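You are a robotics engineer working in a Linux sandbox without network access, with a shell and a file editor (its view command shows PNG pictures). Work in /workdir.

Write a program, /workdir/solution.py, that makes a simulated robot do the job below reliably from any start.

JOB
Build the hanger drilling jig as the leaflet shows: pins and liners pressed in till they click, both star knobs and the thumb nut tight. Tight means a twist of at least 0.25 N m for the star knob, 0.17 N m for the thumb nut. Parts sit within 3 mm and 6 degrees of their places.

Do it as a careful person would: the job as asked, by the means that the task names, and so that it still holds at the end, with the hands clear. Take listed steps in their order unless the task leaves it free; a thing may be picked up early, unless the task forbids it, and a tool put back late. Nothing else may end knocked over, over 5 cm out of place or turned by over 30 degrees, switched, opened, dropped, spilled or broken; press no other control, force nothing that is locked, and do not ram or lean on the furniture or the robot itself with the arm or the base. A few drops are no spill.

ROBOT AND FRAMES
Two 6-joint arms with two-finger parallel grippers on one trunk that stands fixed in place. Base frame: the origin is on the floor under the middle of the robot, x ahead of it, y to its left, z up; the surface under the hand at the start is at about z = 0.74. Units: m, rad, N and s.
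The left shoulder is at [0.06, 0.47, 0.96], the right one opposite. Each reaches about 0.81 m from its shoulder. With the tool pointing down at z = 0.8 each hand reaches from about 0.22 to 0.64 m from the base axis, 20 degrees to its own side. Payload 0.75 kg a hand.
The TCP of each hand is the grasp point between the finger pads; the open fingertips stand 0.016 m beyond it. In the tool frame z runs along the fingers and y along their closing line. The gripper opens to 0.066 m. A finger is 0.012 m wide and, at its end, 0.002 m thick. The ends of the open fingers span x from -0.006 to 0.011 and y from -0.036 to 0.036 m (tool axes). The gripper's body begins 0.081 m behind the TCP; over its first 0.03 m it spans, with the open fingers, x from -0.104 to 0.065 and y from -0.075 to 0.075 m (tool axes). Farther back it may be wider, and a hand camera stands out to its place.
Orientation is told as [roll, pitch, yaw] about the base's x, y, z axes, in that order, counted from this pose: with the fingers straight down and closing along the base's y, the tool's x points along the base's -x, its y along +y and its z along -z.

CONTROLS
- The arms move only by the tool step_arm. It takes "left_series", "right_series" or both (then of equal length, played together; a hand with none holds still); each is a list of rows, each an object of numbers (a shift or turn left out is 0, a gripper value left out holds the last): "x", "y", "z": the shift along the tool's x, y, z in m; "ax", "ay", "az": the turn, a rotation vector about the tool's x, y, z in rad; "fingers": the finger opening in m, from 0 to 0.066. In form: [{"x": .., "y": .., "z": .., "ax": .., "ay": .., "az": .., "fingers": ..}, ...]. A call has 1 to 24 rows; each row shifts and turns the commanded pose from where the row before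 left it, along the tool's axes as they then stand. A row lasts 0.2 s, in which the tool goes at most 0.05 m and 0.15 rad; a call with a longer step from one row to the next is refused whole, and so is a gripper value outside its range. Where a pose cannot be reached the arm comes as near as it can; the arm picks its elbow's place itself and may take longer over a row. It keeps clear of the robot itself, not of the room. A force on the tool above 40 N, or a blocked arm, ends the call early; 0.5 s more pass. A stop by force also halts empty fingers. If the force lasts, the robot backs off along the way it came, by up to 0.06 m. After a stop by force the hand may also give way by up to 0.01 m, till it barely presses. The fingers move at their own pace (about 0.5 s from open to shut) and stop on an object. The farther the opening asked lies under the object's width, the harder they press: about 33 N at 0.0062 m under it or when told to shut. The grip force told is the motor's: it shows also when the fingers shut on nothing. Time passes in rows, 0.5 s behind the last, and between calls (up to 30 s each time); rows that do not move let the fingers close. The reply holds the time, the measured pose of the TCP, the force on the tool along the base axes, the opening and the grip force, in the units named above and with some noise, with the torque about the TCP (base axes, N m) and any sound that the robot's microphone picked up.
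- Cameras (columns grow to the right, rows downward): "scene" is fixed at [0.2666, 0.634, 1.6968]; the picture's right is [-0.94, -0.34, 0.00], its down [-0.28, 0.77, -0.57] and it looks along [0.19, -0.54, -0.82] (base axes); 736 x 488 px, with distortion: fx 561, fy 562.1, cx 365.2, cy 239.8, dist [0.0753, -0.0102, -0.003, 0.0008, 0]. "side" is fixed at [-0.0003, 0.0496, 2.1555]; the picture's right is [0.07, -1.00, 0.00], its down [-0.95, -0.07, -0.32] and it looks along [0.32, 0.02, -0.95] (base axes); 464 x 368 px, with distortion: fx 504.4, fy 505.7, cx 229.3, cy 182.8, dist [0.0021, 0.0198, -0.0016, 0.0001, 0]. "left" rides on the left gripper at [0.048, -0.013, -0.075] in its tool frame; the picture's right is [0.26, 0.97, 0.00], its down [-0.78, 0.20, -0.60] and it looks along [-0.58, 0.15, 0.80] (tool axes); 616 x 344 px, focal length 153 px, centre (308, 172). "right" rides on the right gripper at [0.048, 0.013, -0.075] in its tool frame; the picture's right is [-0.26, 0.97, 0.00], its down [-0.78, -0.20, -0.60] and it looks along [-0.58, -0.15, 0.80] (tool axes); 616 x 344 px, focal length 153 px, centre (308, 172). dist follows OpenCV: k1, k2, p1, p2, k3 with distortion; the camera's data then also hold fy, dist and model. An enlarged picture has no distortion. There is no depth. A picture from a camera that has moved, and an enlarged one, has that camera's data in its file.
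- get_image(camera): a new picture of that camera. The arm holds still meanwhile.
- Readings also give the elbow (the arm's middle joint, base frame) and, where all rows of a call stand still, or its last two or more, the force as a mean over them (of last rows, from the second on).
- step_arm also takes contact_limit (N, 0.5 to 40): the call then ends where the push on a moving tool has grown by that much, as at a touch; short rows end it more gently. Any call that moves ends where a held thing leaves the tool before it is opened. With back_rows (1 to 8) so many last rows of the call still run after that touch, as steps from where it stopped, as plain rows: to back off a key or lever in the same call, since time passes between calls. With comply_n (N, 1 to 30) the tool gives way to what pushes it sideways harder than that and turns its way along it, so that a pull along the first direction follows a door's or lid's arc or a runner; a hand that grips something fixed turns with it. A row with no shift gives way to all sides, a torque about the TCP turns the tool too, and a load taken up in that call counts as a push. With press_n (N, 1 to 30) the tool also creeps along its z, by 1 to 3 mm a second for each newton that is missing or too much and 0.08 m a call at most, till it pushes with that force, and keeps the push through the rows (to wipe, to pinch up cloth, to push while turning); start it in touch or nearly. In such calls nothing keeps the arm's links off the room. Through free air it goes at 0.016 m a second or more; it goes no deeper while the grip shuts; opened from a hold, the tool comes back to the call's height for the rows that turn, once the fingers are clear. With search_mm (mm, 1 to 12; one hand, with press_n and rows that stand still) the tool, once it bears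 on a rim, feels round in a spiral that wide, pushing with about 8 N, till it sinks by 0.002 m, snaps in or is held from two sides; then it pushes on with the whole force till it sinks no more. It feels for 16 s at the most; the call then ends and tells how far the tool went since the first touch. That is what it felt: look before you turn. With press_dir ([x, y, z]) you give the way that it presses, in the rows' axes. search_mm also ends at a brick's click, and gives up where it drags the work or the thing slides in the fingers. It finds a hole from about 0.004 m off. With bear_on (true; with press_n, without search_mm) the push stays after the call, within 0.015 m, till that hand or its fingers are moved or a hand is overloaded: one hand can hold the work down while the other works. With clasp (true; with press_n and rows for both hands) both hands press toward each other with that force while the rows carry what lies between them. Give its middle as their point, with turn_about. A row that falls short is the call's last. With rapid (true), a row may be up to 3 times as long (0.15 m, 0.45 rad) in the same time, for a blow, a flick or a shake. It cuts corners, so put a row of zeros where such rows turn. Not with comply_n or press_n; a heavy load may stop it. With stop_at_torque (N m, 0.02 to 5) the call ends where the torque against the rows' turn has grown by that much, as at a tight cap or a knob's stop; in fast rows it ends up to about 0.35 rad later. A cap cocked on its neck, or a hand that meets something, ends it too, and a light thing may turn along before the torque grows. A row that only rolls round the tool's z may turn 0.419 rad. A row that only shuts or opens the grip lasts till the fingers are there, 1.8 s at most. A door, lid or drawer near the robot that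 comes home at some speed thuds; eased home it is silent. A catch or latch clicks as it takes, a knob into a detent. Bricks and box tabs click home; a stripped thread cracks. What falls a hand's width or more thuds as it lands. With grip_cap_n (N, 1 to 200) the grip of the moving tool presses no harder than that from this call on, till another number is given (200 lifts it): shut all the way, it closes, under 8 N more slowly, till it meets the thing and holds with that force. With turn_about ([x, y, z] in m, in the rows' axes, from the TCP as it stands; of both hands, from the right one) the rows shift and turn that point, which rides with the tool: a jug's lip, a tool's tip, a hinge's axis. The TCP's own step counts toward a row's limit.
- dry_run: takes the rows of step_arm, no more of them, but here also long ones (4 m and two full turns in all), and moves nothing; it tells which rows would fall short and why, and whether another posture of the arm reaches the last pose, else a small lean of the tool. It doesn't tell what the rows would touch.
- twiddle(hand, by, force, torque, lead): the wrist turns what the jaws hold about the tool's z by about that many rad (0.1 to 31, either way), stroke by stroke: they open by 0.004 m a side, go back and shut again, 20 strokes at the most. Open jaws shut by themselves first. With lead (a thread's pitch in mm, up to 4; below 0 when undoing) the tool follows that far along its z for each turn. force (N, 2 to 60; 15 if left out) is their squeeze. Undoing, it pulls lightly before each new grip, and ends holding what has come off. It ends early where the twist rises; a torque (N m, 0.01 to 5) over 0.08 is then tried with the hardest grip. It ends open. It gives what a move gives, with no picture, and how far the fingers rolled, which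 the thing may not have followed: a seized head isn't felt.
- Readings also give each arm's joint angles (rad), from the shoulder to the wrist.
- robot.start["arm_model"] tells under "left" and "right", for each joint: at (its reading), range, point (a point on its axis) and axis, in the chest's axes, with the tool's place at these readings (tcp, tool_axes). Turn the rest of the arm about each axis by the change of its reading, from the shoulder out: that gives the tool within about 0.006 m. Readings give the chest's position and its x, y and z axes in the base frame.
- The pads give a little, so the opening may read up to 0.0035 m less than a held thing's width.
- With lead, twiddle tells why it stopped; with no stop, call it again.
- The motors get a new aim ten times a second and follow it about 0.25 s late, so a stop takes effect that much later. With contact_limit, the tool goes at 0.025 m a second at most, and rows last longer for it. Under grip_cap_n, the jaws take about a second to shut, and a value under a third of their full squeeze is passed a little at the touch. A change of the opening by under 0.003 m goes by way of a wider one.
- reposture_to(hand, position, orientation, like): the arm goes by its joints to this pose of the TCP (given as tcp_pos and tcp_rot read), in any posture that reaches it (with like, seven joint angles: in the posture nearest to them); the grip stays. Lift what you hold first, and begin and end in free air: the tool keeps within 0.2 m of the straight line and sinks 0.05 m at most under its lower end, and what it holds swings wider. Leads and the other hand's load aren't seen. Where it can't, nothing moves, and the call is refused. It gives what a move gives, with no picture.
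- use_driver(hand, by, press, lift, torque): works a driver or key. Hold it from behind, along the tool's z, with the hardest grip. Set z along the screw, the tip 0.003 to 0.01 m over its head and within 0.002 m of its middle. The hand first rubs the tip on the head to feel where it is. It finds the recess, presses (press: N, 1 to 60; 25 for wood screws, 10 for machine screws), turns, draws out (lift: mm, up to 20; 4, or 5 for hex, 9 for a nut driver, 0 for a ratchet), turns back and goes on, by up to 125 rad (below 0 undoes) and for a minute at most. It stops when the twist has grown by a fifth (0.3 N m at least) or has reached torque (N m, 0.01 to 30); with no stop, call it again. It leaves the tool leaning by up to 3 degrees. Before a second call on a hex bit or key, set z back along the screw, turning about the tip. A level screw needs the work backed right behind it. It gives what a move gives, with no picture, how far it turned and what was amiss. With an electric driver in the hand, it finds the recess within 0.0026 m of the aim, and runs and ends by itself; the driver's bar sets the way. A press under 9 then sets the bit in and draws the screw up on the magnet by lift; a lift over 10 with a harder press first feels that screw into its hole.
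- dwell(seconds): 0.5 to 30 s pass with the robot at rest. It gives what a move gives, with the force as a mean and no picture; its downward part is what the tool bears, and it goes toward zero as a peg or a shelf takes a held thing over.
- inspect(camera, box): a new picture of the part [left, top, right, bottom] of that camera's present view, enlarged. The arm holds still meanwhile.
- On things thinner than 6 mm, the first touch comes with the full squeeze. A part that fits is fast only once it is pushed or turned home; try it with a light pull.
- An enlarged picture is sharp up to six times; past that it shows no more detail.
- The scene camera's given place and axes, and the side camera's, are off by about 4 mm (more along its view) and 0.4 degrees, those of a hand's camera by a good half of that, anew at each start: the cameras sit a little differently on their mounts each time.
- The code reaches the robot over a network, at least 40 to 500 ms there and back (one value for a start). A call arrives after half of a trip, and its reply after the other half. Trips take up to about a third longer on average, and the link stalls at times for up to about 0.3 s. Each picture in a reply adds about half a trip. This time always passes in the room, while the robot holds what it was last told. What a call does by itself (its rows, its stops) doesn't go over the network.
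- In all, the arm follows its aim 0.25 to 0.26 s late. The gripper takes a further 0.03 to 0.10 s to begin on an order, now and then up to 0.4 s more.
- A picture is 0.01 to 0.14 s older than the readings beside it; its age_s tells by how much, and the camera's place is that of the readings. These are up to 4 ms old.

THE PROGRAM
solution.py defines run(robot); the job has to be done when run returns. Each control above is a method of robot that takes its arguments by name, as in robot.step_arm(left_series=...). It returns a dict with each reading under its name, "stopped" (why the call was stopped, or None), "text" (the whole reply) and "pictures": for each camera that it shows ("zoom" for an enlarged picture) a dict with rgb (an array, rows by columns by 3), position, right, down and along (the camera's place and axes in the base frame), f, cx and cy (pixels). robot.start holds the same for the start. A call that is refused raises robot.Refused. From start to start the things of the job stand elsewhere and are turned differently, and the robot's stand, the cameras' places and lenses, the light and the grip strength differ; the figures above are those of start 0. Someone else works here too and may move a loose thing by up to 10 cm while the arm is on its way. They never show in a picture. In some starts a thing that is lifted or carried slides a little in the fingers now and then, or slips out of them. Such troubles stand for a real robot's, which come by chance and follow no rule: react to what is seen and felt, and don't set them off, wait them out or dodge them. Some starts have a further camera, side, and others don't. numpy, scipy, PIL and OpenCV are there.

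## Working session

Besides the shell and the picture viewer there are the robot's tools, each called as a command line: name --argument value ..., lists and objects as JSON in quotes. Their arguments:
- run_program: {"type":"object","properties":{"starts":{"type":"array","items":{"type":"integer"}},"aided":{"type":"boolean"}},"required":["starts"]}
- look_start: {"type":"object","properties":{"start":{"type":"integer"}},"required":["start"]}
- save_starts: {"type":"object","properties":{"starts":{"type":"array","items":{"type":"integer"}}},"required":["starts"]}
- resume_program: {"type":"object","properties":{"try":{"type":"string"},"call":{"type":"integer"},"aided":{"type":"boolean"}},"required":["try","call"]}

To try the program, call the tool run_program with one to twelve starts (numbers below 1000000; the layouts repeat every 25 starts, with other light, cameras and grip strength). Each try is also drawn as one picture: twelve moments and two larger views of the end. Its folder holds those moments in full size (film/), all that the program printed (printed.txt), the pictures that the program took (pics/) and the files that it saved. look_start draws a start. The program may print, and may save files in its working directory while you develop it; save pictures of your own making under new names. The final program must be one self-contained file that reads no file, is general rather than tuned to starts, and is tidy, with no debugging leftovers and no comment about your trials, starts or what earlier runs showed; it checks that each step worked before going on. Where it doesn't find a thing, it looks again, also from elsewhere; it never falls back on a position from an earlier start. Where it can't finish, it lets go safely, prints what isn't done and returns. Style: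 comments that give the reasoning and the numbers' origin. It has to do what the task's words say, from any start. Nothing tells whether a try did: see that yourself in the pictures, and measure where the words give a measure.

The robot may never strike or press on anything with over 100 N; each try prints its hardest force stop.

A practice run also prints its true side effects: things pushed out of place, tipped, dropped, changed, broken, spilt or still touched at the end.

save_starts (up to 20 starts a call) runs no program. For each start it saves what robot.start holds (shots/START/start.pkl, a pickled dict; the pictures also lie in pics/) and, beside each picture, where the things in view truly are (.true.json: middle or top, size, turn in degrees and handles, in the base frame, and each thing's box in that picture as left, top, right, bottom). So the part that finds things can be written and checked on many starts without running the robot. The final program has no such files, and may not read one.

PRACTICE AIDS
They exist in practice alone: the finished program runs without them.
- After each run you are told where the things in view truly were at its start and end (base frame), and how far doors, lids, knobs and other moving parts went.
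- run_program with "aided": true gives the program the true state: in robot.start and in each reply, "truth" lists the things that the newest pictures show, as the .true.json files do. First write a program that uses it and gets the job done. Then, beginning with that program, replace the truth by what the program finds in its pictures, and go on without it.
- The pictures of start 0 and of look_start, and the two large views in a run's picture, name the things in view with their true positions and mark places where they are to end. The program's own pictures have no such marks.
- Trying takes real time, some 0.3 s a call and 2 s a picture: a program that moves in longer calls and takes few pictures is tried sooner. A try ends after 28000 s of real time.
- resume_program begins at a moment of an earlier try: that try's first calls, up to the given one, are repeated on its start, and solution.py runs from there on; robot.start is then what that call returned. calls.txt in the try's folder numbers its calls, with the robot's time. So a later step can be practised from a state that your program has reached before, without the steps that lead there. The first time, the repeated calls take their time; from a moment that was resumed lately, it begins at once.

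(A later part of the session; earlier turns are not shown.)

```bash
cd /workdir; cat src/k_job.py | sed -n 300,560p; cat src/g_setup.py
```

```text
        arm.play(arm.rows([arm.aim(arm.q, 0 * arm.q)] * 2) + [{'fingers': float(opening)}] + arm.rows(arm.line(above, 15 * MM)))

    def lay_down(self, arm, target):
        target = target @ self.bring(arm, target, 10 * MM)[0]
        arm.glide(arm.tool(target, -MM), 5 * MM)
        show(arm, target, 'laid')  #DBG
        arm.part.T, arm.part = shift(*arm.off(target)[:2]) @ target, None
        self.let_go(arm)

    def get_rid(self, arm):
        """Lays the held part down wherever the hand can."""
        kind, relief = arm.part.kind, self.relief()
        stops = free_poses(kind, kind.rests, relief, self.spots(relief))
        stops = (stops[:, None] @ kind.twins).reshape(-1, 4, 4)
        # If it has slid far up the fingers, it has to be let go a little over the table.
        for height in np.array([1.5, 5, 10, 20]) * MM:
            cost = hand_cost(arm, shift(z=height) @ stops @ inv(arm.held), np.full(len(stops), arm.opening), relief, HOVER)
            if np.isfinite(cost).any():
                break
        else:
            raise Stuck(f'no room was found to lay the {kind.name} down')
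        target = stops[(cost + 4 * (stops[:, 2, 2] < 0.9) + 2 * self.dice.random(len(cost))).argmin()]
        travel(arm, arm.joints(arm.tool(target, height + 15 * MM)), relief)
        arm.lower(arm.tool(target, height - 2.5 * MM))
        arm.part.T, arm.part.lost, arm.part = target, True, None
        self.let_go(arm)

    # -- installing

    def install(self, arm, place):
        part, kind = arm.part, place.kind
        twin, view = self.bring(arm, self.goal(place), place.depth + 8 * MM, STROKE * (kind in SCREWED))
        misses = []
        for each in self.arms:
            each.clicked = False
        for attempt in range(3):
            goal = self.sight_goal(view, place, part, arm.hand_at(view.q) @ arm.held) @ twin
            tool = arm.tool(goal)
            if kind in SCREWED:
                room = turning_room(arm, kind, tool, goal[:3, 3], self.relief())
                say('  room', np.array(room) / DEG)  #DBG
                if start_thread(arm, goal, place.depth, room):
                    break
            elif enter(arm, goal, place.depth, misses) and drive_home(arm, goal, place.depth, 1 + attempt / 4):
                break
            arm.glide(shift(z=place.depth + 8 * MM - arm.off(goal)[2]) @ arm.hand, 8 * MM)
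            view = self.look_at_held(arm)
        else:
            raise Mishap(f'the {kind.name} would not go in')
        part.T, part.place, arm.part = self.goal(place), place, None
        if kind in SCREWED:
            self.tighten(arm, part, tool, goal[:3, 3], place.depth, room)
        else:
            self.let_go(arm)
            self.check(arm, part, kind not in PRESSED or arm.clicked)

    def tighten(self, arm, part, tool, point, rise, room):
        try:
            tight = run_down(arm, part.kind, tool, point, rise, room)
        finally:
            self.let_go(arm, part.kind.grips[0][1] * MM)
        self.check(arm, part, tight)

    def finish(self, part):
        """Presses or screws home a part that stands in its place."""
        kind, relief = part.kind, self.relief(part)
        if kind in PRESSED:
            cost, tool, arm = min(((*tamping(arm, part, relief), arm) for arm in self.arms), key=lambda t: t[0] + 2 * (t[2] is not self.out))
        else:
            costs, tools = grasp_costs(self.arms, kind, self.goal(part.place), relief, HOVER, STROKE)
            best = np.unravel_index((costs + self.dice.random(costs.shape)).argmin(), costs.shape)
            cost, tool, arm = costs[best], tools[best], self.arms[best[0]]
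        if not np.isfinite(cost):
            raise Stuck(f'no way was found to get at the {kind.name}')
        self.use(arm)
        travel(arm, arm.joints(shift(z=HOVER) @ tool), self.relief())
        off = self.look_at_placed(arm, part)
        tool, rise = shift(*off[:2]) @ tool, np.clip(off[2], 0, part.place.depth)
        if kind in PRESSED:
            tamp(arm, kind, tool)
            part.tamped += 1
            # One that bears the whole push again and again without a click is home already, if it looks so.
            self.check(arm, part, any(each.clicked for each in self.arms) or part.tamped > 2)
        else:
            point = shift(*off[:2]) @ self.goal(part.place)
            tool = about(tool, point[:3, 3], wrap(off[5], STROKE / 2) * (kind is KNOB))
            self.close_in(arm, shift(z=rise) @ tool, kind.grips[0][1] * MM + 13 * MM)
            self.tighten(arm, part, tool, point[:3, 3], rise, turning_room(arm, kind, tool, point[:3, 3], relief))

    def look_at_placed(self, arm, part):
        """Looks where the part has come to rest; gives its offset from its place."""
        kind, place = part.kind, part.place
        view = arm.look(part.middle, max(kind.radius + 10 * MM, 50 * MM))
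        T = self.sight_goal(view, place, part, part.T)
        starts = [shift(z=height * MM) @ T @ turn(Z, a * DEG) for height in (0, 2.6, 5.5, 9)
                  for a in (range(0, 72, 12) if kind is KNOB else [0])]
        fit = locate([view], kind.shape, starts, spread(0.5, 0.5, 2, 1, 1, 5 if kind is KNOB else 1), 0, MM,
                     self.around(part.middle, part), most=6)
        say('  CHECK', mmdeg(gap(fit.T, T)), '%.2f' % fit.score, fit.count)  #DBG
        note('check', kind=kind.name, view=pack(view), T=fit.T, was=T)  #DBG
        truly(arm, kind, T)  #DBG
        if fit.score < 0.3:
            part.place, part.lost = None, True
            raise Mishap(f'the {kind.name} is not seen in its place')
        part.T = fit.T
        return gap(fit.T, T)

    def check(self, arm, part, fast):
        """The part is home if it is fast, as far as that was felt or heard, and is seen to be down."""
        kind, off = part.kind, self.look_at_placed(arm, part)
        part.home = fast and seated(kind, off)
        if part.home:
            # The plate has some play on its studs, and the later parts go by the plate.
            part.T = nudge(self.goal(part.place), off * [1, 1, 0, 0, 0, 1] * (kind is PLATE))
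        elif kind not in (*PRESSED, *SCREWED):
            part.place = None
            raise Mishap(f'the {kind.name} is not down in its place')

    # -- the order of work

    def strain(self, part, place, relief):
        """The least cost of taking the part, plus that of putting it in its place, by any grasps."""
        cost = grasp_costs(self.arms, part.kind, part.T, relief)[0].min()
        return cost + (placing_costs(self.arms, part.kind, self.goal(place), place.depth, relief).min() if place else 0)

    def in_the_way(self, part, place):
        """A loose part that lies on this one, or on the base once that is to be covered, or that hems the hand in."""
        under = Relief()
        under.add(part.skin)
        if place and place.kind in LARGE:
            under.add(self.holder(place).skin)
        ends = [part.middle, self.goal(place)[:3, 3]] if place else [part.middle]
        others = sorted((p for p in self.loose() if p is not part), key=lambda p: min(norm(p.middle - end) for end in ends))
        for other in others:
            if under.heights[under.cells(other.middle)] > TABLE and other.skin[:, 2].min() > TABLE + 2 * MM + (part.skin[:, 2].min() - TABLE):
                return other
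        strain = self.strain(part, place, self.relief(part))
        if strain > CARRY and self.strain(part, place, self.relief(part, *others[:5])) < strain - CARRY:
            return min(others[:5], key=lambda other: self.strain(part, place, self.relief(part, other)))

    def next_move(self, part, place, depth=2):
        """On the way to bringing the part to the place, or aside: the part to move next, the move, and
        the place if that move brings it there."""
        if depth and (other := self.in_the_way(part, place)):
            if found := self.next_move(other, place if other.kind is part.kind else None, depth - 1):
                return found
        handicap = np.array([[2 * (arm is not self.out)] for arm in self.arms])
        # After a mishap the costs are shaken, so that the same grasp is not tried again and again.
        handicap = handicap + 2 * self.mishaps * self.dice.random((2, len(grasps(part.kind)[0])))
        relief = self.relief(part)
        move = plan(self.arms, part, place and (self.goal(place), place.depth), relief, self.spots(relief), handicap)
        return move and (part, move, place if move.last else None)

    def carry(self, part, move, place):
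        say('MOVE', part.kind.name, move.arm.name, 'cost %.1f' % move.cost, '' if place else np.rint(move.target[:3, 3] * 1e3))  #DBG
        try:
            if not self.pick(part, move):
                return
            if place:
                self.install(move.arm, place)
            else:
                self.lay_down(move.arm, move.target)
        except Mishap:
            part.lost = not part.place and move.arm.part is not part
            raise

    def make_way(self):
        """Lays a part aside that the jig would wall in before its turn has come; tells whether there was one."""
        built = self.relief(*self.parts)
        for step in STEPS:
            for part in self.loose(step[0].kind):
                later = self.strain(part, None, built)
                if later > 8 and later > self.strain(part, None, self.relief(*self.parts)) + 3 and (found := self.next_move(part, None)):
                    self.carry(*found)
                    return True
            for place in step:
                built.add(apply(self.goal(place), place.kind.skin))
        return False

    def work(self):
        """Does the next thing that the step needs; tells whether there was any."""
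        places = self.open(self.step)
        for part in self.parts:
            if part.place and not part.home:
                self.finish(part)
                return True
        if not places:
            return False
        parts = sorted(self.loose(places[0].kind), key=lambda p: p.middle[1])
        # Of two, the left one goes to the left place.
        for k in (-1, 0)[:len(places)]:
            if found := self.next_move(parts[k], places[k]):
                self.carry(*found)
                return True
        raise Stuck(f'no way was found to bring the {places[0].kind.name} to its place')

    def rise(self, arm):
        if not arm.part:
            arm.grip(min(arm.opening + 4 * MM, FULL_OPENING))
        arm.glide(clear_over(arm.hand, bulk(arm), self.relief(), 15 * MM * (arm.hand[2, 3] < 0.88)))

    def recover(self):
        """Leaves the hand empty and clear of things, and finds what has gone astray."""
        self.rise(self.out)
        if self.out.part:
            self.get_rid(self.out)
        self.find()

    def persist(self, task):
        """Calls the task till it has nothing left to do."""
        self.mishaps, troubled = 0, False
        for _ in range(MOST_TRIES):
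            try:
                if troubled:
                    self.recover()
                troubled = False
                if not task():
                    return
            except Mishap as mishap:
                print(f'Trying again: {mishap}.')
                say('MISHAP', mishap)  #DBG
                troubled, self.mishaps = True, self.mishaps + 1
        raise Stuck('too many tries')

    def build(self):
        self.persist(self.make_way)
        for self.step in STEPS:
            self.persist(self.work)

    def open(self, places):
        return [place for place in places if not any(p.place is place and p.home for p in self.parts)]

    def wind_up(self):
        """Takes the hand that is out clear of the work, without anything in it."""
        arm = self.out
        for _ in range(3 if arm else 0):
            try:
                self.rise(arm)
                if arm.part:
                    self.get_rid(arm)
                return travel(arm, parked(arm), self.relief())
            except (Mishap, Stuck) as trouble:
                print(f'While clearing away: {trouble}.')


def run(robot):
    job = Job(robot)
    try:
        job.set_up()
        job.build()
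    except (Mishap, Stuck) as trouble:
        print(f'Giving up: {trouble}.')
    job.wind_up()
    undone = [place.kind.name for place in job.open(PLACES)]
    print('Not done: ' + ', '.join(undone) + '.' if undone else 'The jig is built.')


# ---------------------------------------------------------------- finding the base and calibrating on it

class Stuck(Exception):
    """The job cannot go on."""


def within_reach(arm, T, span=0.575):
    """T, drawn in towards the shoulder if the wrist would be farther off than span."""
    wrist = T[:3, 3] - HAND * T[:3, 2] - shoulder(arm.side)[:3, 3]
    inward = max(0, 1 - np.sqrt(max(span ** 2 - wrist[2] ** 2, 0)) / norm(wrist[:2]))
    return shift(*-inward * wrist[:2]) @ T


def bearing(arm, point):
    x, y, _ = point - shoulder(arm.side)[:3, 3]
    return np.arctan2(y, x)


def parked(arm):
    """Out to the side and back, off the table and out of the cameras' way."""
    return backward(arm.side, shift(0.22, 0.55 * arm.side, 1.04) @ leaning(0.45 * arm.side, 0))


def find_base(robot):
    """Looks for the base square to the robot first, then turned any way, then with the other fixed camera."""
    for camera, most in (('scene', 5), ('scene', 90), ('side', 90)):
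        if camera in robot.start['pictures']:
            size = np.array(robot.start['pictures'][camera]['rgb'].shape[1::-1])
            whole = enlarge(robot, camera, size, np.array([0 * size, size]))
            guesses = [shift(0.5, 0, TABLE) @ turn(Z, yaw * DEG) for yaw in range(-most, most + 1, 5)]
            fit = locate([whole], BASE.shape, guesses, spread(20, 20, 2, 0.3, 0.3, 3), 0.35, 5 * MM)
            note('base', view=pack(whole), T=fit.T)  #DBG
            say('base', mmdeg(gap(fit.T, np.eye(4))), fit.score)  #DBG
            if fit.score > 0.5:
                return shift(*fit.T[:2, 3], TABLE) @ turn(Z, gap(fit.T, np.eye(4))[5])
    raise Stuck('the base was not found')


# Each sight of the base: the yaw off the arm's bearing and the lean (degrees), and the distance (m).
# They differ widely so that every joint's error shows; the first ones keep well clear of everything.
SIGHTS = [(0, 25, 0.24), (0, 40, 0.34), (45, 35, 0.22), (70, 10, 0.17), (0, 0, 0.17), (-70, 10, 0.17),
          (-45, 35, 0.2), (0, 36, 0.17)]


def facing(arm, point, yaw, lean, distance):
    """The tool's pose that points at the point from that distance, or from as near to there as the arm gets."""
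    return within_reach(arm, pose(point) @ leaning(bearing(arm, point) + yaw * DEG, lean * DEG) @ shift(z=-distance))


def calibrate(arm, base, relief):
    middle = apply(base, np.array([0, 0, 0.02]))
    guesses = [nudge(base, spread(0, 0, z, 0, 0, yaw)) for z in range(-40, 41, 20) for yaw in range(-8, 9, 4)]
    views = []
    for sight in SIGHTS:
        travel(arm, arm.joints(facing(arm, middle, *sight)), relief)
        view = arm.look(middle, 0.14)
        rough = len(arm.sightings) < 3
        fit = locate([view], BASE.shape, guesses if rough else [base], spread(30, 30, 30, 6, 6, 6),
                     0.08 if rough else 0.02, 5 * MM, most=6 if rough else 3)
        if fit.score > 0.5:
            arm.calibrate(view, base, Fit([view], BASE.shape, fit.T, spread(30, 30, 30, 6, 6, 6), reaches=(4,)))
        views.append(view)
    if len(arm.sightings) < 5:
        raise Stuck(f'the {arm.name} hand camera does not see the base')
    for view in views:
        view.T = arm.hand_at(view.q) @ arm.mount
    say('misfit', '%.2f' % arm.misfit.std(), len(arm.sightings))  #DBG
    return views


# Where the left hand's camera stands to survey the table, and the point on it that it looks at.
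# Each point of the table is seen from two sides at least.
STATIONS = [((0.47, 0.22, 1.08), (0.66, 0.22)), ((0.42, 0.20, 1.08), (0.49, 0.20)), ((0.31, 0.22, 1.08), (0.33, 0.22)),
            ((0.24, 0.42, 1.05), (0.39, 0.36)), ((0.30, 0.45, 1.05), (0.61, 0.36))]
BAND = 145  # the fingers leave this many rows free at the top of a hand camera's picture


def survey_from(arm, eye, target, relief):
    """Two pictures side by side, with the target in the middle of the free band."""
    x, y, z = np.r_[target, TABLE] - eye
    tilt = np.arctan2(np.hypot(x, y), -z) + np.arctan2(arm.wide.centre[1] - BAND / 2, arm.wide.f)
    camera = pose(eye) @ leaning(np.arctan2(y, x), tilt) @ turn(Z, np.pi / 2)
    travel(arm, arm.joints(within_reach(arm, camera @ inv(arm.mount))), relief)
    arm.rest()
    return [arm.view(np.array([[left, 0], [left + 250, BAND]])) for left in (70, 296)]


def survey(arm, relief, aside=(0, 0, 0)):
    mirror = np.array([1, arm.side, 1])
    return [view for eye, target in STATIONS
            for view in survey_from(arm, np.add(eye, aside) * mirror, target * mirror[:2], relief)]


def look_round(arm, point, radius, relief, yaws):
    """Pictures of the point from several sides, with the hand well above anything that may stand unseen."""
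    views, leans = [], np.arange(-20, 50, 10)
    for yaw in yaws:
        tools = np.array([facing(arm, np.r_[point[:2], TABLE], yaw, lean, 0.19) for lean in leans])
        cost = posture_cost(arm, tools) + ((leans - 20) / 15) ** 2
        cost[relief.headroom(apply(tools, bulk(arm)), 20) < 25 * MM] = np.inf
        if np.isfinite(cost.min()):
            travel(arm, arm.joints(tools[cost.argmin()]), relief)
            views.append(arm.look(point, radius))
    return views
```

```bash
cd /workdir; cat src/e_arm.py src/f_room.py
```

```text
# ---------------------------------------------------------------- the arms

# Link lengths and joint limits from robot.start['arm_model']; its third joint is a dummy.
ELBOW, FOREARM, HAND = (0.05955, 0, 0.3), 0.3, 0.1997
UPPER_ARM, STRAIGHT = norm(ELBOW), np.arctan2(ELBOW[0], ELBOW[2])
LIMITS = np.array([[-3.05, -1.81, STRAIGHT, -3.05, -1.83, -3.05], [3.05, 1.22, 3.10, 3.05, 2.19, 3.05]])
STIFFNESS = np.array([43, 265, 227, 10, 37, 10])  # N m a radian, from the forces read in test pushes
FULL_OPENING = 0.066
PAD = np.array([5, 0, 10]) * MM  # the middle of the patch with which a finger holds


def shoulder(side):
    return shift(0.06, 0.47 * side, 0.96)


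def forward(side, q):
    """The tool's pose at joint angles q; side is 1 for the left arm and -1 for the right."""
    q = np.moveaxis(q, -1, 0)
    return (shoulder(side) @ turn(Z, -side * q[0]) @ turn(Y, q[1]) @ shift(*ELBOW)
            @ turn(Y, q[2] - np.pi / 2) @ shift(FOREARM) @ turn(X, -side * q[3]) @ turn(Y, q[4])
            @ turn(X, -side * q[5]) @ shift(HAND) @ turn(Y, np.pi / 2))


def backward(side, T, like=None):
    """Joint angles for T. Beyond reach the elbow is straight.

    Of the wrist's two postures it takes the one nearer to like, or else the one bent downwards
    unless that rolls the forearm almost over.
    """
    x, y, z = np.moveaxis(T[..., :3, 3] - HAND * T[..., :3, 2] - shoulder(side)[:3, 3], -1, 0)
    bend = np.arccos(np.clip((x * x + y * y + z * z - UPPER_ARM ** 2 - FOREARM ** 2) / (2 * UPPER_ARM * FOREARM), -1, 1))
    swing = np.arctan2(y, x)
    raised = np.arctan2(np.hypot(x, y), z) - np.arctan2(FOREARM * np.sin(bend), UPPER_ARM + FOREARM * np.cos(bend))
    M = turn(Y, np.pi / 2 - raised - bend) @ turn(Z, -swing) @ T @ turn(Y, -np.pi / 2)
    roll, pitch = -side * np.arctan2(M[..., 1, 0], -M[..., 2, 0]), np.arccos(M[..., 0, 0].clip(-1, 1))
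    twist = -side * np.arctan2(M[..., 0, 1], M[..., 0, 2])
    flip = np.abs(roll) > 2.2 if like is None else np.abs(wrap(roll - like[3])) > np.pi / 2
    return np.stack([-side * swing, raised - STRAIGHT, bend + STRAIGHT, wrap(roll + np.pi * flip),
                     np.where(flip, -pitch, pitch), wrap(twist + np.pi * flip)], -1)


def lever(q):
    """How far out from the shoulder the wrist is."""
    return UPPER_ARM * np.sin(q[..., 1] + STRAIGHT) + FOREARM * np.sin(q[..., 1] + q[..., 2])


class Mishap(Exception):
    """A step has not gone as planned, and is to be tried anew."""


class Arm:
    # What the readings leave out, and about how large it is: each joint's zero (6), the shoulder's
    # pose relative to the jig (6), the camera's seat on the hand (6) and the links' bending (3).
    DOUBT = np.r_[[0.05] * 6, spread(8, 8, 4, 0.3, 0.35, 0.5), spread(2.5, 2.5, 2.5, 0.25, 0.25, 0.25), [0.01] * 3]

    def __init__(self, robot, name):
        self.robot, self.name, self.side = robot, name, 1 if name == 'left' else -1
        self.errors, self.sightings, self.tone = np.zeros(len(self.DOUBT)), [], None  # tone: the table's, to its camera
        self.clicked, self.part, self.held = False, None, None  # held: the part's pose in the tool's frame
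        self.middles, self.centring = [], np.eye(4)
        self.read(robot.start)
        self.command = forward(self.side, self.q)
        self.wide = View(robot.start['pictures'][name])
        self.seat = inv(self.command) @ self.wide.T

    def read(self, reply):
        own = {key[len(self.name) + 1:]: value for key, value in reply.items() if key.startswith(self.name)}
        T = pose(own['tcp_pos'], Rotation.from_euler('xyz', own['tcp_rot']).as_matrix()) @ DOWN
        self.q = backward(self.side, T, np.delete(own['joint angles'], 2))
        self.opening, self.stopped, self.text = own['width'], reply['stopped'], reply['text']
        # A catch snaps as it takes, and pops if the part comes out again.
        for sound in re.findall('snap|click|pop', ''.join(re.findall('(?m)^heard.*', self.text))):
            self.clicked = sound != 'pop'
        self.force, self.torque = np.array(own['contact_force']), np.array(own['ft_torque'])
        self.reply = reply  #DBG
        CLOCK[0] = reply['time_s']  #DBG

    # -- the calibrated model

    def bending(self, q, errors):
        """Each joint's error: its zero, and a part that grows with the weight on it."""
        load = np.stack([lever(q) - 0.45, np.sin(q[..., 1] + q[..., 2]) - 0.8,
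                         np.sin(q[..., 1] + q[..., 2] + q[..., 4]) - 0.4], -1)
        return errors[:6] + load * errors[18:] @ np.eye(6)[[1, 2, 4]]

    def stand(self, errors):
        return nudge(shoulder(self.side), errors[6:12]) @ inv(shoulder(self.side))

    def model(self, q, errors):
        return self.stand(errors) @ forward(self.side, q + self.bending(q, errors))

    def joints(self, T, like=None):
        """The angles that the arm reads when the tool truly is at T."""
        q = backward(self.side, inv(self.stand(self.errors)) @ T @ inv(self.centring), like)
        return q - self.bending(q - self.errors[:6], self.errors)

    def hand_at(self, q):
        return self.model(q, self.errors) @ self.centring

    @property
    def hand(self):
        return self.hand_at(self.q)

    @property
    def mount(self):
        return inv(self.centring) @ nudge(self.seat, self.errors[12:18])

    def calibrate(self, view, known, fit):
        """Adds a sighting of a thing whose pose is known, and refits the model to all sightings."""
        # However sharp the picture, the model itself is good to 0.3 mm and 0.1 degrees only.
        doubt = inv(fit.weight) + np.diag(spread(0.3, 0.3, 0.3, 0.1, 0.1, 0.1) ** 2)
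        self.sightings.append((view.q, inv(view.T) @ fit.T, known, inv(np.linalg.cholesky(doubt))))
        q, seen, true, whiten = map(np.array, zip(*self.sightings))

        def misfit(scaled):
            errors = scaled * self.DOUBT
            T = self.model(q, errors) @ nudge(self.seat, errors[12:18]) @ seen
            turned = Rotation.from_matrix((T @ inv(true))[:, :3, :3]).as_rotvec()
            return np.r_[(whiten @ np.c_[(T - true)[:, :3, 3], turned][..., None]).ravel(), scaled]

        result = least_squares(misfit, self.errors / self.DOUBT, loss='soft_l1', f_scale=3)
        self.errors = result.x * self.DOUBT
        self.misfit = misfit(result.x)[:-len(self.DOUBT)].reshape(-1, 6)  #DBG

    def centre(self, aside):
        """Takes note that the middle between the fingers was seen that far aside.

        The calibration places the camera well, but leaves the fingers up to 2 mm in doubt.
        """
        self.middles.append(self.centring[Y, 3] + aside)
        self.centring = shift(y=np.median(self.middles))

    # -- the hand camera

    def rest(self):
        """The arm creeps on after a move, and a picture is older than the pose that comes with it."""
        self.read(self.robot.dwell(seconds=0.5))

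    def look(self, point, radius):
        """An enlarged picture of what lies within radius of the point."""
        self.rest()
        self.wide.T = self.hand @ self.mount
        return self.view(self.wide.pixel(point + radius * np.vstack([np.eye(3), -np.eye(3)])))

    def view(self, pixels):
        view = enlarge(self.robot, self.name, self.wide.size, pixels)
        view.q = backward(self.side, view.T @ inv(self.seat), self.q)
        view.T = self.hand_at(view.q) @ self.mount
        view.blockers = [(finger_shapes(self.opening), inv(self.mount))]
        return view

    # -- moving

    def aim(self, q, heading, push=(0, 0, 0)):
        """The command that brings the joints to q, each coming along its heading, and there exerts push (N).

        Measured in free air: each joint comes to rest sag below its command, and friction stops it
        a further band short of that.
        """
        sag = np.array([0, 0.041 * lever(q), 0.011, -0.001, 0.001, 0])
        band = np.array([0.004, 0.0265 * lever(q) + 0.001, 0.010, 0.003, 0.003, 0.006])
        pads = apply(forward(self.side, q + 1e-5 * np.eye(7, 6)), PAD[None])[:, 0]
        torques = (pads[:6] - pads[6]) / 1e-5 @ np.add(push, [0, 0, self.part.kind.weight if self.part else 0])
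        return q - sag + band * np.clip(heading / [0.0005, 0.001, 0.001, 0.002, 0.002, 0.004], -1, 1) + torques / STIFFNESS

    def swing(self, q, extra=0, high=False):
        """Goes by the joints to q. A long swing may overshoot, so with high it aims as if from below."""
        aim = self.aim(q, np.where([0, high, 0, 0, 0, 0], -1, q - self.q)) + extra
        was = self.q  #DBG
        T = forward(self.side, aim)
        rpy = Rotation.from_matrix((T @ DOWN)[:3, :3]).as_euler('xyz')
        try:
            self.read(self.robot.reposture_to(hand=self.name, position=T[:3, 3].tolist(), orientation=rpy.tolist(),
                                              like=np.insert(aim, 2, 0).tolist()))
        except self.robot.Refused as refusal:
            if np.abs(q - self.q).max() < 0.6:
                raise Mishap(f'the {self.name} arm refused a move ({refusal})') from refusal
            say('  halved')  #DBG
            # It will not turn a held thing by about half a circle in one go.
            self.swing((self.q + q) / 2, high=True)
            return self.swing(q, extra, high)
        self.command = None if self.stopped else T
        note('swing', arm=self.name, was=was, want=q, aim=aim, got=self.q, force=self.force, torque=self.torque)  #DBG
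        tell(self)  #DBG
        self.check()

    def check(self, touch_is_fine=False):
        if self.part and (self.opening < 2.5 * MM or 'left the tool' in (self.stopped or '')):
            part, self.part = self.part, None
            part.T, part.lost = self.hand @ self.held, True
            raise Mishap(f'the {part.kind.name} slipped out')
        if self.stopped and not (touch_is_fine and ('as much as was asked' in self.stopped or 'torque' in self.stopped)):
            raise Mishap(f'the {self.name} arm was stopped ({self.stopped})')

    def rows(self, aims, opening=None, rapid=False):
        """Rows for step_arm through these commands, within its limits of 0.05 m and 0.15 rad a row."""
        if self.command is None:
            self.swing(self.q)
        rows = []
        for aim in aims:
            start, step = self.command, gap(forward(self.side, aim), self.command)
            n = int(max(norm(step[:3]) / 0.045, norm(step[3:]) / 0.145) / (3 if rapid else 1)) + 1
            for k in range(n):
                T = nudge(start, step * (k + 1) / n)
                row = dict(zip(('x', 'y', 'z', 'ax', 'ay', 'az'), gap(inv(self.command) @ T, np.eye(4)).tolist()))
                rows.append(row if opening is None else {**row, 'fingers': float(opening)})
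                self.command = T
        return rows

    def play(self, rows, **options):
        for k in range(0, len(rows), 24):
            self.read(self.robot.step_arm(**{self.name + '_series': rows[k:k + 24]}, **options))
            tell(self)  #DBG
            if self.stopped or 'out of reach' in self.text:
                self.command = None
                break
        self.check('contact_limit' in options or 'stop_at_torque' in options)

    def aims(self, poses, was, push=(0, 0, 0)):
        aims = []
        for T in poses:
            q = self.joints(T, was)
            aims.append(self.aim(q, q - was, push))
            was = q
        return aims

    def line(self, T, pace):
        """The commands for going straight to T, by pace a row."""
        start, step = self.hand, gap(T, self.hand)
        n = int(max(norm(step[:3]) / pace, norm(step[3:]) / 0.12)) + 1
        return self.aims([nudge(start, step * (k + 1) / n) for k in range(n)], self.q)

    def glide(self, T, pace=12 * MM, opening=None, **options):
        self.play(self.rows(self.line(T, pace), opening), **options)

    def lower(self, T):
        """Goes slowly down to T; tells whether nothing stopped it. Friction alone reads up to 15 N."""
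        self.glide(T, 5 * MM, contact_limit=22)
        return not self.stopped

    def settle(self, T, within=MM, tries=3):
        """Corrects the pose till the pads, or the held part's foot, are that near sideways; height matters less.

        Every move ends with a scatter of about 0.7 mm, so much less than a millimetre is not to be had.
        """
        q, extra, before = self.joints(T, self.q), 0, 0
        point = self.held if self.part else pose(PAD)
        for _ in range(tries):
            off = gap(T @ point, self.hand @ point)
            if norm(off[:2]) < within and abs(off[2]) < 1.5 * within and norm(off[3:]) < 20 * within:
                break
            # A joint that stays short on the same side needs more than the usual push.
            short = q - self.q
            extra, before = np.where(short * before > 0, extra + short / 2, 0), short
            self.swing(q, extra)
        note('settle', tries=_, off=gap(T, self.hand))  #DBG

    def grip(self, opening, **options):
        self.play([{'fingers': float(opening)}], **options)

    def off(self, goal):
        """How far the held part is from the goal."""
        return gap(self.hand @ self.held, goal)

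    def tool(self, goal, height=0):
        """The tool's pose that has the held part that high over the goal."""
        return shift(z=height) @ goal @ inv(self.held)


def enlarge(robot, camera, size, pixels):
    """The least enlargement, six times at most, of a camera's picture that holds these pixels."""
    low, high = pixels.min(0).clip(0, size), pixels.max(0).clip(0, size)
    span = size * max(((high - low) / size).max(), 1 / 6)
    corner = np.clip((low + high - span) / 2, 0, size - span)
    box = np.rint(np.r_[corner, corner + span]).astype(int).tolist()
    return View(robot.inspect(camera=camera, box=box)['pictures']['zoom'])
#DBG{

CLOCK, LOG, BEGAN = [0], [], time.time()
np.set_printoptions(precision=1, suppress=True, linewidth=200)
SAID = []
def say(*words): SAID.append(' '.join(map(str, ('%6.1f' % CLOCK[0], *words))))
def tell(arm):
    lines = [l for l in arm.text.splitlines() if not l.startswith(('left_', 'right_', 'chest', 'time_s', 'left joints', 'right joints', 'stops so far', 'stopped in'))]
    if lines or arm.stopped: say('   >>', arm.stopped, lines)
def note(tag, **data): LOG.append(dict(tag=tag, t=CLOCK[0], **data))
def mmdeg(g): return np.r_[g[:3] / MM, g[3:] / DEG]
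def pack(view):
    return dict(jpg=cv2.imencode('.jpg', view.rgb, [cv2.IMWRITE_JPEG_QUALITY, 97, cv2.IMWRITE_JPEG_SAMPLING_FACTOR, cv2.IMWRITE_JPEG_SAMPLING_FACTOR_444])[1], T=view.T, f=view.f, centre=view.centre, q=getattr(view, 'q', None),
                blockers=[([(m.planes) for m, _ in s.members] if isinstance(s, Group) else None, T) for s, T in view.blockers])
def unpack(d):
    v = View(dict(rgb=cv2.imdecode(d['jpg'], 1), f=d['f'], cx=d['centre'][0] + .5, cy=d['centre'][1] + .5, position=d['T'][:3, 3], right=d['T'][:3, 0], down=d['T'][:3, 1], along=d['T'][:3, 2]))
    v.q = d['q']
    for planes, T in d['blockers']:
        if planes is None: continue
        members = []
        for p in planes:
            c = Convex.__new__(Convex); c.planes = p; members.append((c, np.eye(4)))
        v.blockers.append((Group(members), T))
    return v
def dump(): pickle.dump(LOG, open('log.pkl', 'wb')); open('say.txt', 'w').write('\n'.join(SAID) + '\n'); print('sim', round(CLOCK[0]), 'real', round(time.time() - BEGAN))
#DBG}
#DBG{
def show(arm, goal, tag=''):
    say('   ', tag, mmdeg(arm.off(goal)), 'F', arm.force, 'M', arm.torque * 10, 'w %.1f' % (arm.opening / MM))
#DBG}


# ---------------------------------------------------------------- keeping clear of things

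def loft(sections, step):
    """Points on a body whose cross sections are the rectangles (x0, x1, y0, y1, z), in mm."""
    points = []
    for a, b in zip(sections, sections[1:]):
        for x0, x1, y0, y1, z in np.linspace(a, b, int(abs(a[4] - b[4]) / step) + 2):
            face = grid(np.linspace(x0, x1, int((x1 - x0) / step) + 2), np.linspace(y0, y1, int((y1 - y0) / step) + 2), [z])
            rim = np.ones(face.shape[:3], bool)
            rim[1:-1, 1:-1] = z == sections[0][4]
            points.append(face[rim])
    return np.unique(np.vstack(points), axis=0) * MM


# The hand in the tool's frame, from the task's figures and from pictures: one fingertip, the rest
# of that finger, then the rail, the camera, the bracket opposite it and the wrist.
TIP = loft([(0, 10.5, 0, 2, 15.5), (-6, 13, 1.5, 8, 0), (-12, 18, 3, 14, -16)], 6)
FINGER = loft([(-14, 20, 3, 16, -22), (-27, 29, 6, 28, -52), (-27, 29, 6, 28, -70)], 14)
BODY = np.vstack([loft([(-25, 31, -76, 76, -78), (-25, 31, -76, 76, -110)], 17),
                  loft([(38, 65, -26, 26, -73), (38, 68, -26, 26, -90), (40, 60, -26, 26, -115)], 17),
                  loft([(-104, -98, -25, 25, -96), (-117, -50, -25, 25, -123)], 19),
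                  loft([(-35, 35, -45, 45, -125), (-35, 35, -45, 45, -235)], 40)])
CORNERS = BODY[ConvexHull(BODY).vertices]


def pair(points, opening):
    return np.vstack([(points + [0, opening / 2, 0]) * [1, side, 1] for side in BOTH])


def disc(diameter):
    return cv2.getStructuringElement(cv2.MORPH_ELLIPSE, (int(diameter) | 1,) * 2)


class Relief:
    """How high things stand over the table, in cells of 2 mm."""
    CORNER, CELL, SIZE = np.array([0.1, -0.75]), 2 * MM, (425, 750)

    def __init__(self, heights=None):
        self.heights = np.full(self.SIZE, TABLE, np.float32) if heights is None else heights.copy()
        self.widened = {}

    @classmethod
    def cells(cls, points):
        index = ((points[..., :2] - cls.CORNER) / cls.CELL).astype(int)
        return index[..., 0].clip(0, cls.SIZE[0] - 1), index[..., 1].clip(0, cls.SIZE[1] - 1)

    def add(self, points):
        np.maximum.at(self.heights, self.cells(points), points[:, 2])
        self.widened = {}

    def headroom(self, points, berth):
        """The least height of the points over anything within berth (mm) of them."""
        if berth not in self.widened:
            self.widened[berth] = cv2.dilate(self.heights, disc(berth))
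        return (points[..., 2] - self.widened[berth][self.cells(points)]).min(-1)


def bulk(arm, opening=None):
    """Points on the hand and on what it holds, in the tool's frame."""
    points = [pair(np.vstack([TIP, FINGER]), opening or arm.opening)[::2], BODY]
    if arm.part:
        points.append(apply(arm.held, arm.part.kind.skin[::len(arm.part.kind.skin) // 300 + 1]))
    return np.vstack(points)


def clear_over(T, points, relief, least):
    """T, raised by least or more, till the points are over all things near them."""
    return shift(z=np.clip(8 * MM - relief.headroom(apply(T, points), 16), least, 95 * MM)) @ T


def travel(arm, q, relief):
    """Goes to q by the joints, with a stop or two at which the shoulder is raised if things are in the way.

    The way is kept low, so that a part that slips out does not fall far.
    """
    start, share = arm.q, np.linspace(0, 1, 41)
    T = arm.hand_at(start + share[:, None] * (q - start))
    room, height = relief.headroom(apply(T, bulk(arm)), 16), T[:, 2, 3]
    wanted = np.minimum(room[0] + 0.2 * share, room[-1] + 0.2 * (1 - share)).clip(None, 25 * MM) - 5 * MM
    # reposture_to takes another way, or none, if the tool would sink 0.05 m under its lower end.
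    lift = np.maximum(wanted - room, height[[0, -1]].min() - 0.035 - height).clip(0, 0.15)
    lift = lift / norm(T[:, :2, 3] - shoulder(arm.side)[:2, 3], axis=1)
    stops, raised = (), 0
    if lift.any():
        ways = [(s,) for s in share[4:-1:4]] + [(a, b) for a in (0.02, 0.1, 0.25) for b in (0.75, 0.9, 0.98)]
        needs = [(lift[1:-1] / np.interp(share[1:-1], [0, *w, 1], [0] + [1] * len(w) + [0])).max() for w in ways]
        raised, stops = min(zip(needs, ways), key=lambda way: way[0] + 0.04 * len(way[1]))
    note('travel', arm=arm.name, start=start, q=q, stops=stops, raised=raised, room=room)  #DBG
    for stop in [start + s * (q - start) - [0, raised, 0, 0, 0, 0] for s in stops] + [q]:
        arm.swing(stop, high=True)
```

```bash
cd /workdir; cat src/h_plan.py src/i_fit.py
```

```text
# ---------------------------------------------------------------- choosing grasps

SLACK = 10 * MM  # how much wider than a part the jaws open round it
HOVER = 45 * MM
CARRY = 12  # the cost of one more carry, which takes time and may go wrong
# For the fingertips, the fingers and the body of the hand: the least height over things, and what
# it costs to pass them closer than so many millimetres. The dearest is a last resort: it may graze.
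BERTHS = [(TIP, 0.7 * MM, {0: np.inf, 2: 25, 4: 1.5, 6: 1.5, 10: 0.7}),
          (FINGER, 3 * MM, {0: np.inf, 4: 25, 8: 5, 14: 2}),
          (BODY, 4 * MM, {2: np.inf, 6: 25, 12: 5, 20: 2})]
STROKE = 72 * DEG  # a fifth of a turn brings the star knob's next lobe to the pad


@functools.cache
def grasps(kind):
    """The tool's poses in the part's frame, with the width held and what each costs."""
    found = []
    for rank, (height, width, frames) in enumerate(kind.grips):
        hand = np.vstack([pair(np.vstack([TIP, FINGER]), (width + 5) * MM), BODY])
        for frame in frames:
            G = shift(z=height * MM) @ frame @ turn(Y, np.arange(-180, 180, 5) * DEG) @ DOWN @ shift(*-PAD)
            found += [(T, width * MM, rank) for T in G[kind.shape.depth(apply(G, hand)).max(1) < -0.5 * MM]]
    return tuple(map(np.array, zip(*found)))


def beyond(value, soft, hard):
    """A cost that begins at soft, grows to 4 at hard and is endless past it."""
    share = np.maximum((value - soft) / (hard - soft), 0)
    return np.where(share > 1, np.inf, 4 * share ** 2)


def posture_cost(arm, tools):
    """Keeps off the ends of the reach and of the joints, the robot's own body and the wrist's dead point."""
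    q = arm.joints(tools)
    bend = q[..., 2] + min(arm.errors[2], 0) - STRAIGHT
    # Found with dry_run: the robot keeps its hand 0.085 m off a box that ends at x = 0.1 and z = 0.78.
    body = norm((apply(forward(arm.side, q), CORNERS)[..., [X, Z]] - [0.1, 0.78]).clip(0), axis=-1).min(-1)
    return (beyond(-body, -0.11, -0.092) + beyond(bend, 0.65, 0.25) + beyond(q[..., 2], 2.3, 2.62) + beyond(np.abs(q[..., 4]), 0.45, 0.15)
            + beyond(q[..., 4], 0, -0.6) + 2 * (q[..., 4] < 0) + beyond(q[..., 4], 1.8, 2.1) + beyond(q[..., 1], 0.97, 1.2)
            + beyond(np.abs(q[..., 3]), 1.3, 2.4) + beyond(np.abs(q[..., 5]), 1.7, 2.85))


def hand_cost(arm, tools, widths, relief, rise, turning=0):
    """What it costs to have the open hand at each pose, to come down by rise and to turn about the part."""
    lean = np.arccos(-tools[:, 2, 2].clip(-1, 1))
    cost = (lean / (30 * DEG)) ** 2 + (tools[:, 2, 1] / 0.12) ** 2
    cost += np.maximum(posture_cost(arm, tools), posture_cost(arm, shift(z=rise) @ tools) - 1)
    for first, angle in itertools.product(range(0, len(cost), 600), (0, turning / 2, turning) if turning else (0,)):
        ok = first + np.flatnonzero(np.isfinite(cost[first:first + 600]))  # in batches, to save memory
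        T = tools[ok]
        if angle:
            pads = apply(T, PAD[None])[:, 0]
            T = turn(Z, -angle) @ T
            T[:, :3, 3] += pads - apply(T, PAD[None])[:, 0]
            cost[ok] += posture_cost(arm, T) / 2
        T = T.astype(np.float32)
        sideways = (T[:, None, :3, 1] * (widths[ok, None, None] + SLACK) / 2).astype(np.float32)
        for points, margin, prices in BERTHS:
            if points is BODY:
                at = apply(T, np.float32(points))
            else:
                at = np.hstack([apply(T, np.float32(points * [1, s, 1])) + s * sideways for s in BOTH])
            for berth, price in prices.items():
                cost[ok[relief.headroom(at, berth) < margin]] += price
    return cost


def grasp_costs(arms, kind, T, relief, rise=HOVER, turning=0, fine=True):
    """For each arm and grasp of a part at T: the least cost, and the tool's pose that has it."""
    G, widths, ranks = grasps(kind)
    costs, tools = np.full((len(arms), len(G)), np.inf), np.zeros((len(arms), len(G), 4, 4))
    ways = T @ (kind.fine_twins if fine else kind.twins)[:, None] @ G
    # The jaws must be roughly level, and the fingers must point down by 15 degrees or more.
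    usable = (np.abs(ways[..., 2, 1]) < (0.14 if kind.ways == 0 and not fine else 0.45)) & (ways[..., 2, 2] < -0.25)
    ways, g = ways[usable], np.nonzero(usable)[1]
    for a, arm in enumerate(arms):
        cost = hand_cost(arm, ways, widths[g], relief, rise, turning) + ranks[g] * 0.7
        order = np.argsort(-cost)
        costs[a, g[order]], tools[a, g[order]] = cost[order], ways[order]
    return costs, tools


def placing_costs(arms, kind, goal, depth, relief):
    """Putting in is the finer work, so its costs count double."""
    return 2 * grasp_costs(arms, kind, goal, relief, depth + 8 * MM, STROKE * (kind in SCREWED))[0]


def free_poses(kind, rests, relief, spots):
    """Poses in which the part could be laid down at these spots; other than upright, only at the first few."""
    poses = [shift(*spot) @ T for spot in spots for T in postures(kind, rests[:1])]
    poses = np.array(poses + [shift(*spot) @ T for spot in spots[:5] for T in postures(kind, rests[1:])[::2]])
    outline = apply(poses, kind.shape.points[::len(kind.shape.points) // 150 + 1])
    outline[..., 2] = TABLE
    return poses[relief.headroom(outline, 12) > -MM]


class Move:
    """One carry: this arm takes the part at the tool's pose, and brings it to the target."""

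    def __init__(self, cost, arm, tool, width, target, last):
        self.cost, self.arm, self.tool, self.width, self.target, self.last = cost, arm, tool, width, target, last


def plan(arms, part, goal, relief, spots, handicap):
    """The first move of the cheapest way to bring the part to the goal (a pose and a depth), or None.

    If no single grasp serves both ends, the part is laid down on the way, up to three times: to
    hand it to the other arm, to turn it round or to stand it up. With no goal it is just laid aside.
    """
    kind = part.kind
    first, tools = grasp_costs(arms, kind, part.T, relief)
    first, last = first + handicap, placing_costs(arms, kind, *goal, relief) if goal else np.zeros(1)
    total, targets = (first + (last if goal else np.inf))[None], (goal[0] if goal else part.T)[None]
    if total.min() > first.min() + last.min() + CARRY:
        upright = (part.T @ kind.twins)[:, 2, 2].max() > 0.9
        stops = free_poses(kind, kind.rests[:1] if upright else kind.rests, relief, spots)
        stops = stops[norm(stops[:, :2, 3] - part.T[:2, 3], axis=1) > 0.04 * (not goal)]
        between = np.reshape([grasp_costs(arms, kind, T, relief, fine=False)[0] for T in stops], (-1, *first.shape)) + CARRY / 2
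        rest = np.full(len(stops), np.inf) if goal else CARRY * (stops[:, 2, 2] < 0.9)
        for _ in range(3 if goal else 0):
            onward = np.minimum(last, (between + rest[:, None, None]).min(0, initial=np.inf))
            rest = (between + onward).min((1, 2), initial=np.inf)
        total, targets = np.vstack([total, first + between + rest[:, None, None]]), np.vstack([targets, stops])
    k, a, g = np.unravel_index(total.argmin(), total.shape)
    if np.isfinite(total[k, a, g]):
        return Move(total[k, a, g], arms[a], tools[a, g], grasps(kind)[1][g], targets[k], k == 0)


# ---------------------------------------------------------------- putting the held part in

def next_guess(misses):
    """Where a hole most likely is, given the offsets at which the part has stood on its rim.

    It is mostly within 1 mm of where it is thought to be, and takes the part from about 1.2 mm off.
    """
    steps = np.arange(-4, 4.1, 0.25) * MM
    offsets = grid(steps, steps)
    belief = sum(share * np.exp(-(offsets ** 2).sum(-1) / (2 * sigma ** 2)) / sigma ** 2
                 for share, sigma in ((0.7, 0.9 * MM), (0.3, 2 * MM)))
    for miss in misses:
        belief *= 1 - 0.7 * np.exp(-(norm(offsets - miss, axis=-1) / (1.3 * MM)) ** 4)
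    return offsets.reshape(-1, 2)[gaussian_filter(belief, 3).argmax()]


def enter(arm, goal, depth, misses):
    """Pecks at the hole or the stud till the part goes on; tells whether it did.

    The arm is too soft to slide a part along a rim, so it lifts between tries.
    """
    for _ in range(4):
        guess = shift(*next_guess(misses)) @ goal
        arm.glide(arm.tool(guess, depth + 3 * MM), 6 * MM)
        arm.settle(arm.tool(guess, depth + 3 * MM), MM, 3)
        above = arm.off(goal)
        arm.glide(arm.tool(guess, depth - 8 * MM), 2.4 * MM)
        show(arm, goal, 'peck %s from %s' % (next_guess(misses) / MM, above[:3] / MM))  #DBG
        # On the rim the hand reads up to 2 mm too low; a pin meets its catch after about 4 mm.
        if arm.off(goal)[2] < depth - (2.6 if arm.part.kind is PIN else 4) * MM:
            return True
        if len(misses) < 6: truly(arm, arm.part.kind, goal, 1)  #DBG
        misses += [above[:2], (above + arm.off(goal))[:2] / 2]
    return False


def jiggle(arm, goal, strength):
    """Bears down lightly while pushing and twisting the part to and fro: once in its pocket, it stays."""
    aims = []
    for a in np.linspace(0, 2 * np.pi, 17)[1:]:
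        q = arm.joints(arm.tool(nudge(goal, spread(0, 0, 0, 0, 0, 1.5 * strength * np.sin(3 * a)))), arm.q)
        aims.append(arm.aim(q, 0 * q, (3 * strength * np.sin(2 * a), 1.5 * strength * np.sin(a), -4)))
    arm.play(arm.rows(aims))
    show(arm, goal, 'jiggled')  #DBG


def wriggle(arm, goal, height):
    """Comes down past a snag at that height, pushing the part round in a circle with 4 N and twisting it."""
    arm.glide(arm.tool(goal, height + 3 * MM), 4 * MM)
    heading = arm.joints(arm.tool(goal), arm.q) - arm.joints(arm.tool(goal, 10 * MM), arm.q)
    aims = []
    for a, sunk in np.linspace((0, -MM), (2 * np.pi, 5 * MM), 17)[1:]:
        q = arm.joints(arm.tool(nudge(goal, spread(0, 0, 0, 0, 0, np.sin(3 * a))), height - sunk), arm.q)
        aims.append(arm.aim(q, heading, (4 * np.sin(2 * a), 4 * np.cos(2 * a), 0)))
    arm.play(arm.rows(aims + [arm.aim(q, heading)] * 2))
    show(arm, goal, 'wriggled')  #DBG


def press(arm, tool, forces):
    """Pushes down towards the tool's pose with each force (N) in turn, till the part clicks."""
    q = arm.joints(tool, arm.q)
    heading = q - arm.joints(shift(z=10 * MM) @ tool, q)
    for force in forces:
        if not arm.clicked:
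            arm.play(arm.rows([arm.aim(q, heading, (0, 0, -force))] * 2))
            say('    F%d' % force, mmdeg(gap(arm.hand, tool)), 'F', arm.force, 'M', arm.torque * 10)  #DBG


def drive_home(arm, goal, depth, strength):
    """Brings a part that has entered down to its seat; tells whether it may be let go."""
    kind = arm.part.kind
    # The base's studs have a shoulder where their thread ends, 17.5 mm from the top.
    snag = depth - 17.5 * MM if kind in (RISER, PLATE) else 0
    for _ in range(3):
        if snag:
            wriggle(arm, goal, snag)
        arm.lower(arm.tool(goal, -1.5 * MM))
        show(arm, goal, 'down')  #DBG
        snag = arm.off(goal)[2]
        if snag < 7 * MM:
            break
    else:
        return False
    if kind in PRESSED:
        # The catch gives at 12 to 15 N; at about 18 N the part would slide in the pads.
        press(arm, arm.tool(goal), (9, 13, 16))
        return arm.off(goal)[2] < 7 * MM
    # The pockets of the risers and the keeper are 2.6 mm deep: too little to tell by the readings.
    if kind in (RISER, KEEPER) or kind is STRIP and snag > MM:
        jiggle(arm, goal, strength)
    if arm.off(goal)[2] > 2 * MM:
        jiggle(arm, goal, 1.4 * strength)
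    return arm.off(goal)[2] < 3.5 * MM


TAMPING = {PIN: 3 * MM, LINER: 18 * MM}  # the fingertips stand on a pin's middle, and on both sides of a liner's bore


def tamping(arm, part, relief):
    """The least cost of standing the fingertips on a pin or a liner, and the tool's pose for it."""
    top = apply(part.T, 2 * part.kind.middle)
    tools = np.array([pose(top) @ leaning(yaw * DEG, lean * DEG) @ shift(-10.5 * MM * (lean > 0), 0, -16 * MM)
                      for yaw in range(0, 360, 15) for lean in range(-40, 50, 5)])
    cost = hand_cost(arm, shift(z=-4 * MM) @ tools, np.full(len(tools), TAMPING[part.kind] - SLACK), relief, 30 * MM)
    return cost.min(), tools[cost.argmin()]


def tamp(arm, kind, tool):
    """Pushes a pin or a liner that stands in its hole home with the fingertips."""
    arm.play([{'fingers': TAMPING[kind]}] + arm.rows(arm.line(shift(z=3 * MM) @ tool, 8 * MM)))
    arm.settle(shift(z=3 * MM) @ tool)
    arm.glide(shift(z=-2 * MM) @ tool, 2 * MM)
    press(arm, shift(z=-4 * MM) @ tool, (9, 14, 19, 24))
    arm.play(arm.rows([arm.aim(arm.q, 0 * arm.q)] * 2 + arm.line(shift(z=40 * MM) @ tool, 12 * MM)))


WRIST_FRICTION = 0.16  # N m; turning a free part reads 0.08 to 0.2


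def about(T, point, angle):
    """T turned about the upright through the point; an array of angles gives an array of poses."""
    return pose(point) @ turn(Z, angle) @ pose(-point) @ T


def turning_room(arm, kind, tool, point, relief):
    """The least and the greatest angle by which the open hand can turn about the upright through the point."""
    angles = np.arange(-8, 9) * STROKE / 4
    fine = hand_cost(arm, about(tool, point, angles), np.full(17, kind.grips[0][1] * MM + 3 * MM), relief, 0) < 14
    return [sign * STROKE / 4 * np.argmin(np.r_[side, False]) for sign, side in ((-1, fine[7::-1]), (1, fine[9:]))]


def arc(arm, tool, point, angle, step, push=(0, 0, 0)):
    """Rows that swing the hand round the upright through the point, to that angle from the tool's pose."""
    now = gap(arm.hand, tool)[5]
    # The last rows are shorter, or the arm would overshoot upwards by a centimetre.
    shares = np.cumsum([1] * int(abs(angle - now) / step) + [0.65, 0.35])
    angles = now + (angle - now) * shares / shares[-1]
    return arm.rows(arm.aims(about(tool, point, angles), arm.q, push), rapid=step > 0.15)


def start_thread(arm, goal, depth, room):
    """Sets the part on its stud and turns it; a light pull tells whether the thread has taken it."""
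    arm.glide(arm.tool(goal, depth + 3 * MM), 6 * MM)
    arm.settle(arm.tool(goal, depth + 3 * MM), 0.8 * MM, 4)
    arm.glide(arm.tool(goal, depth - 2 * MM), 2 * MM)
    show(arm, goal, 'set')  #DBG
    arm.play(arc(arm, arm.tool(goal, depth), goal[:3, 3], room[0], 0.13, (0, 0, -2)))
    show(arm, goal, 'turned')  #DBG
    low = arm.hand
    arm.glide(shift(z=5 * MM) @ low, 2 * MM)
    show(arm, goal, 'pulled')  #DBG
    return arm.hand[2, 3] - low[2, 3] < 2 * MM


def twist(arm, tool, point, end, wanted):
    """Turns on by 4 degrees at a time and reads the twist at rest; gives the most that was read."""
    most = 0
    for angle in np.arange(gap(arm.hand, tool)[5], end - 10 * DEG, -4 * DEG)[1:9]:
        arm.play(arm.rows(arm.aims(about(tool, point, np.array([angle + 2 * DEG, angle])), arm.q)))
        most = max(most, arm.torque[2] - WRIST_FRICTION)
        say('    twist', mmdeg(gap(arm.hand, about(tool, point, angle))), 'M', arm.torque * 10, 'w %.1f' % (arm.opening / MM))  #DBG
        if most > wanted:
            break
    return most


def run_down(arm, kind, tool, point, rise, room):
    """Screws down a part that is still rise over its seat; tells whether it ended tight.

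    tool is the grip on the seated part. The base is too far off for the fingers to stand upright
    over the studs, so instead of twiddling, the whole hand swings round the stud, leaning.
    """
    pitch, tight, squeeze = SCREWED[kind]
    width, (end, start) = kind.grips[0][1] * MM, room
    tool = shift(*(point - apply(tool, PAD))[:2]) @ tool
    trim, angle = 0, gap(arm.hand, tool)[5]
    while rise > -3 * pitch:
        grip = shift(z=max(rise, 0) + trim) @ tool
        # Fast strokes would stop late, so they end well before the seat and grip lightly.
        fast = rise > pitch * (1 + min(start - end, 3 * STROKE) / (2 * np.pi))
        # Going back by whole tenths of a turn, the pads meet a lobe and a hollow of the star knob
        # again. Anywhere else their squeeze alone would twist it by up to 0.6 N m.
        begin = angle + min(start - angle + 5 * DEG, (3 if fast else 2) * STROKE + DEG) // (STROKE / 2) * STROKE / 2
        arm.play([{'fingers': width + 13 * MM}] + arc(arm, grip, point, begin, 0.4)
                 + [{'fingers': width - squeeze if fast else 0.0}], rapid=True)
        say('    back', mmdeg(gap(arm.hand, about(grip, point, begin))), 'F', arm.force, 'M', arm.torque * 10, 'w %.1f' % (arm.opening / MM), 'trim %.1f' % (trim / MM))  #DBG
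        if abs(arm.opening - width) > 4 * MM:
            return False
        sunk = grip[2, 3] - arm.hand[2, 3]
        arm.play(arc(arm, grip, point, end, 0.4 if fast else 0.12), rapid=bool(fast), stop_at_torque=tight)
        say('    fore', mmdeg(gap(arm.hand, about(grip, point, gap(arm.hand, tool)[5]))), 'F', arm.force, 'M', arm.torque * 10, 'w %.1f' % (arm.opening / MM), 'turned %d rise %.1f' % ((begin - gap(arm.hand, tool)[5]) / DEG, rise / MM))  #DBG
        trim = np.clip((trim + sunk) / 2, -4 * MM, 6 * MM)
        if arm.stopped and fast and kind is KNOB:
            return False
        # A stop also comes of a push from the side, and the hand falls back after it: the twist has to be measured.
        if arm.stopped or not fast and arm.torque[2] > WRIST_FRICTION + tight / 2:
            if fast:
                arm.grip(0)
            most = twist(arm, grip, point, end, 1.6 * tight)
            truly(arm, kind, tool, 1)  #DBG
            if most > 1.2 * tight:
                return True
        angle = gap(arm.hand, tool)[5]
        rise -= pitch * max(begin - angle, STROKE / 4) / (2 * np.pi)
    return False
```

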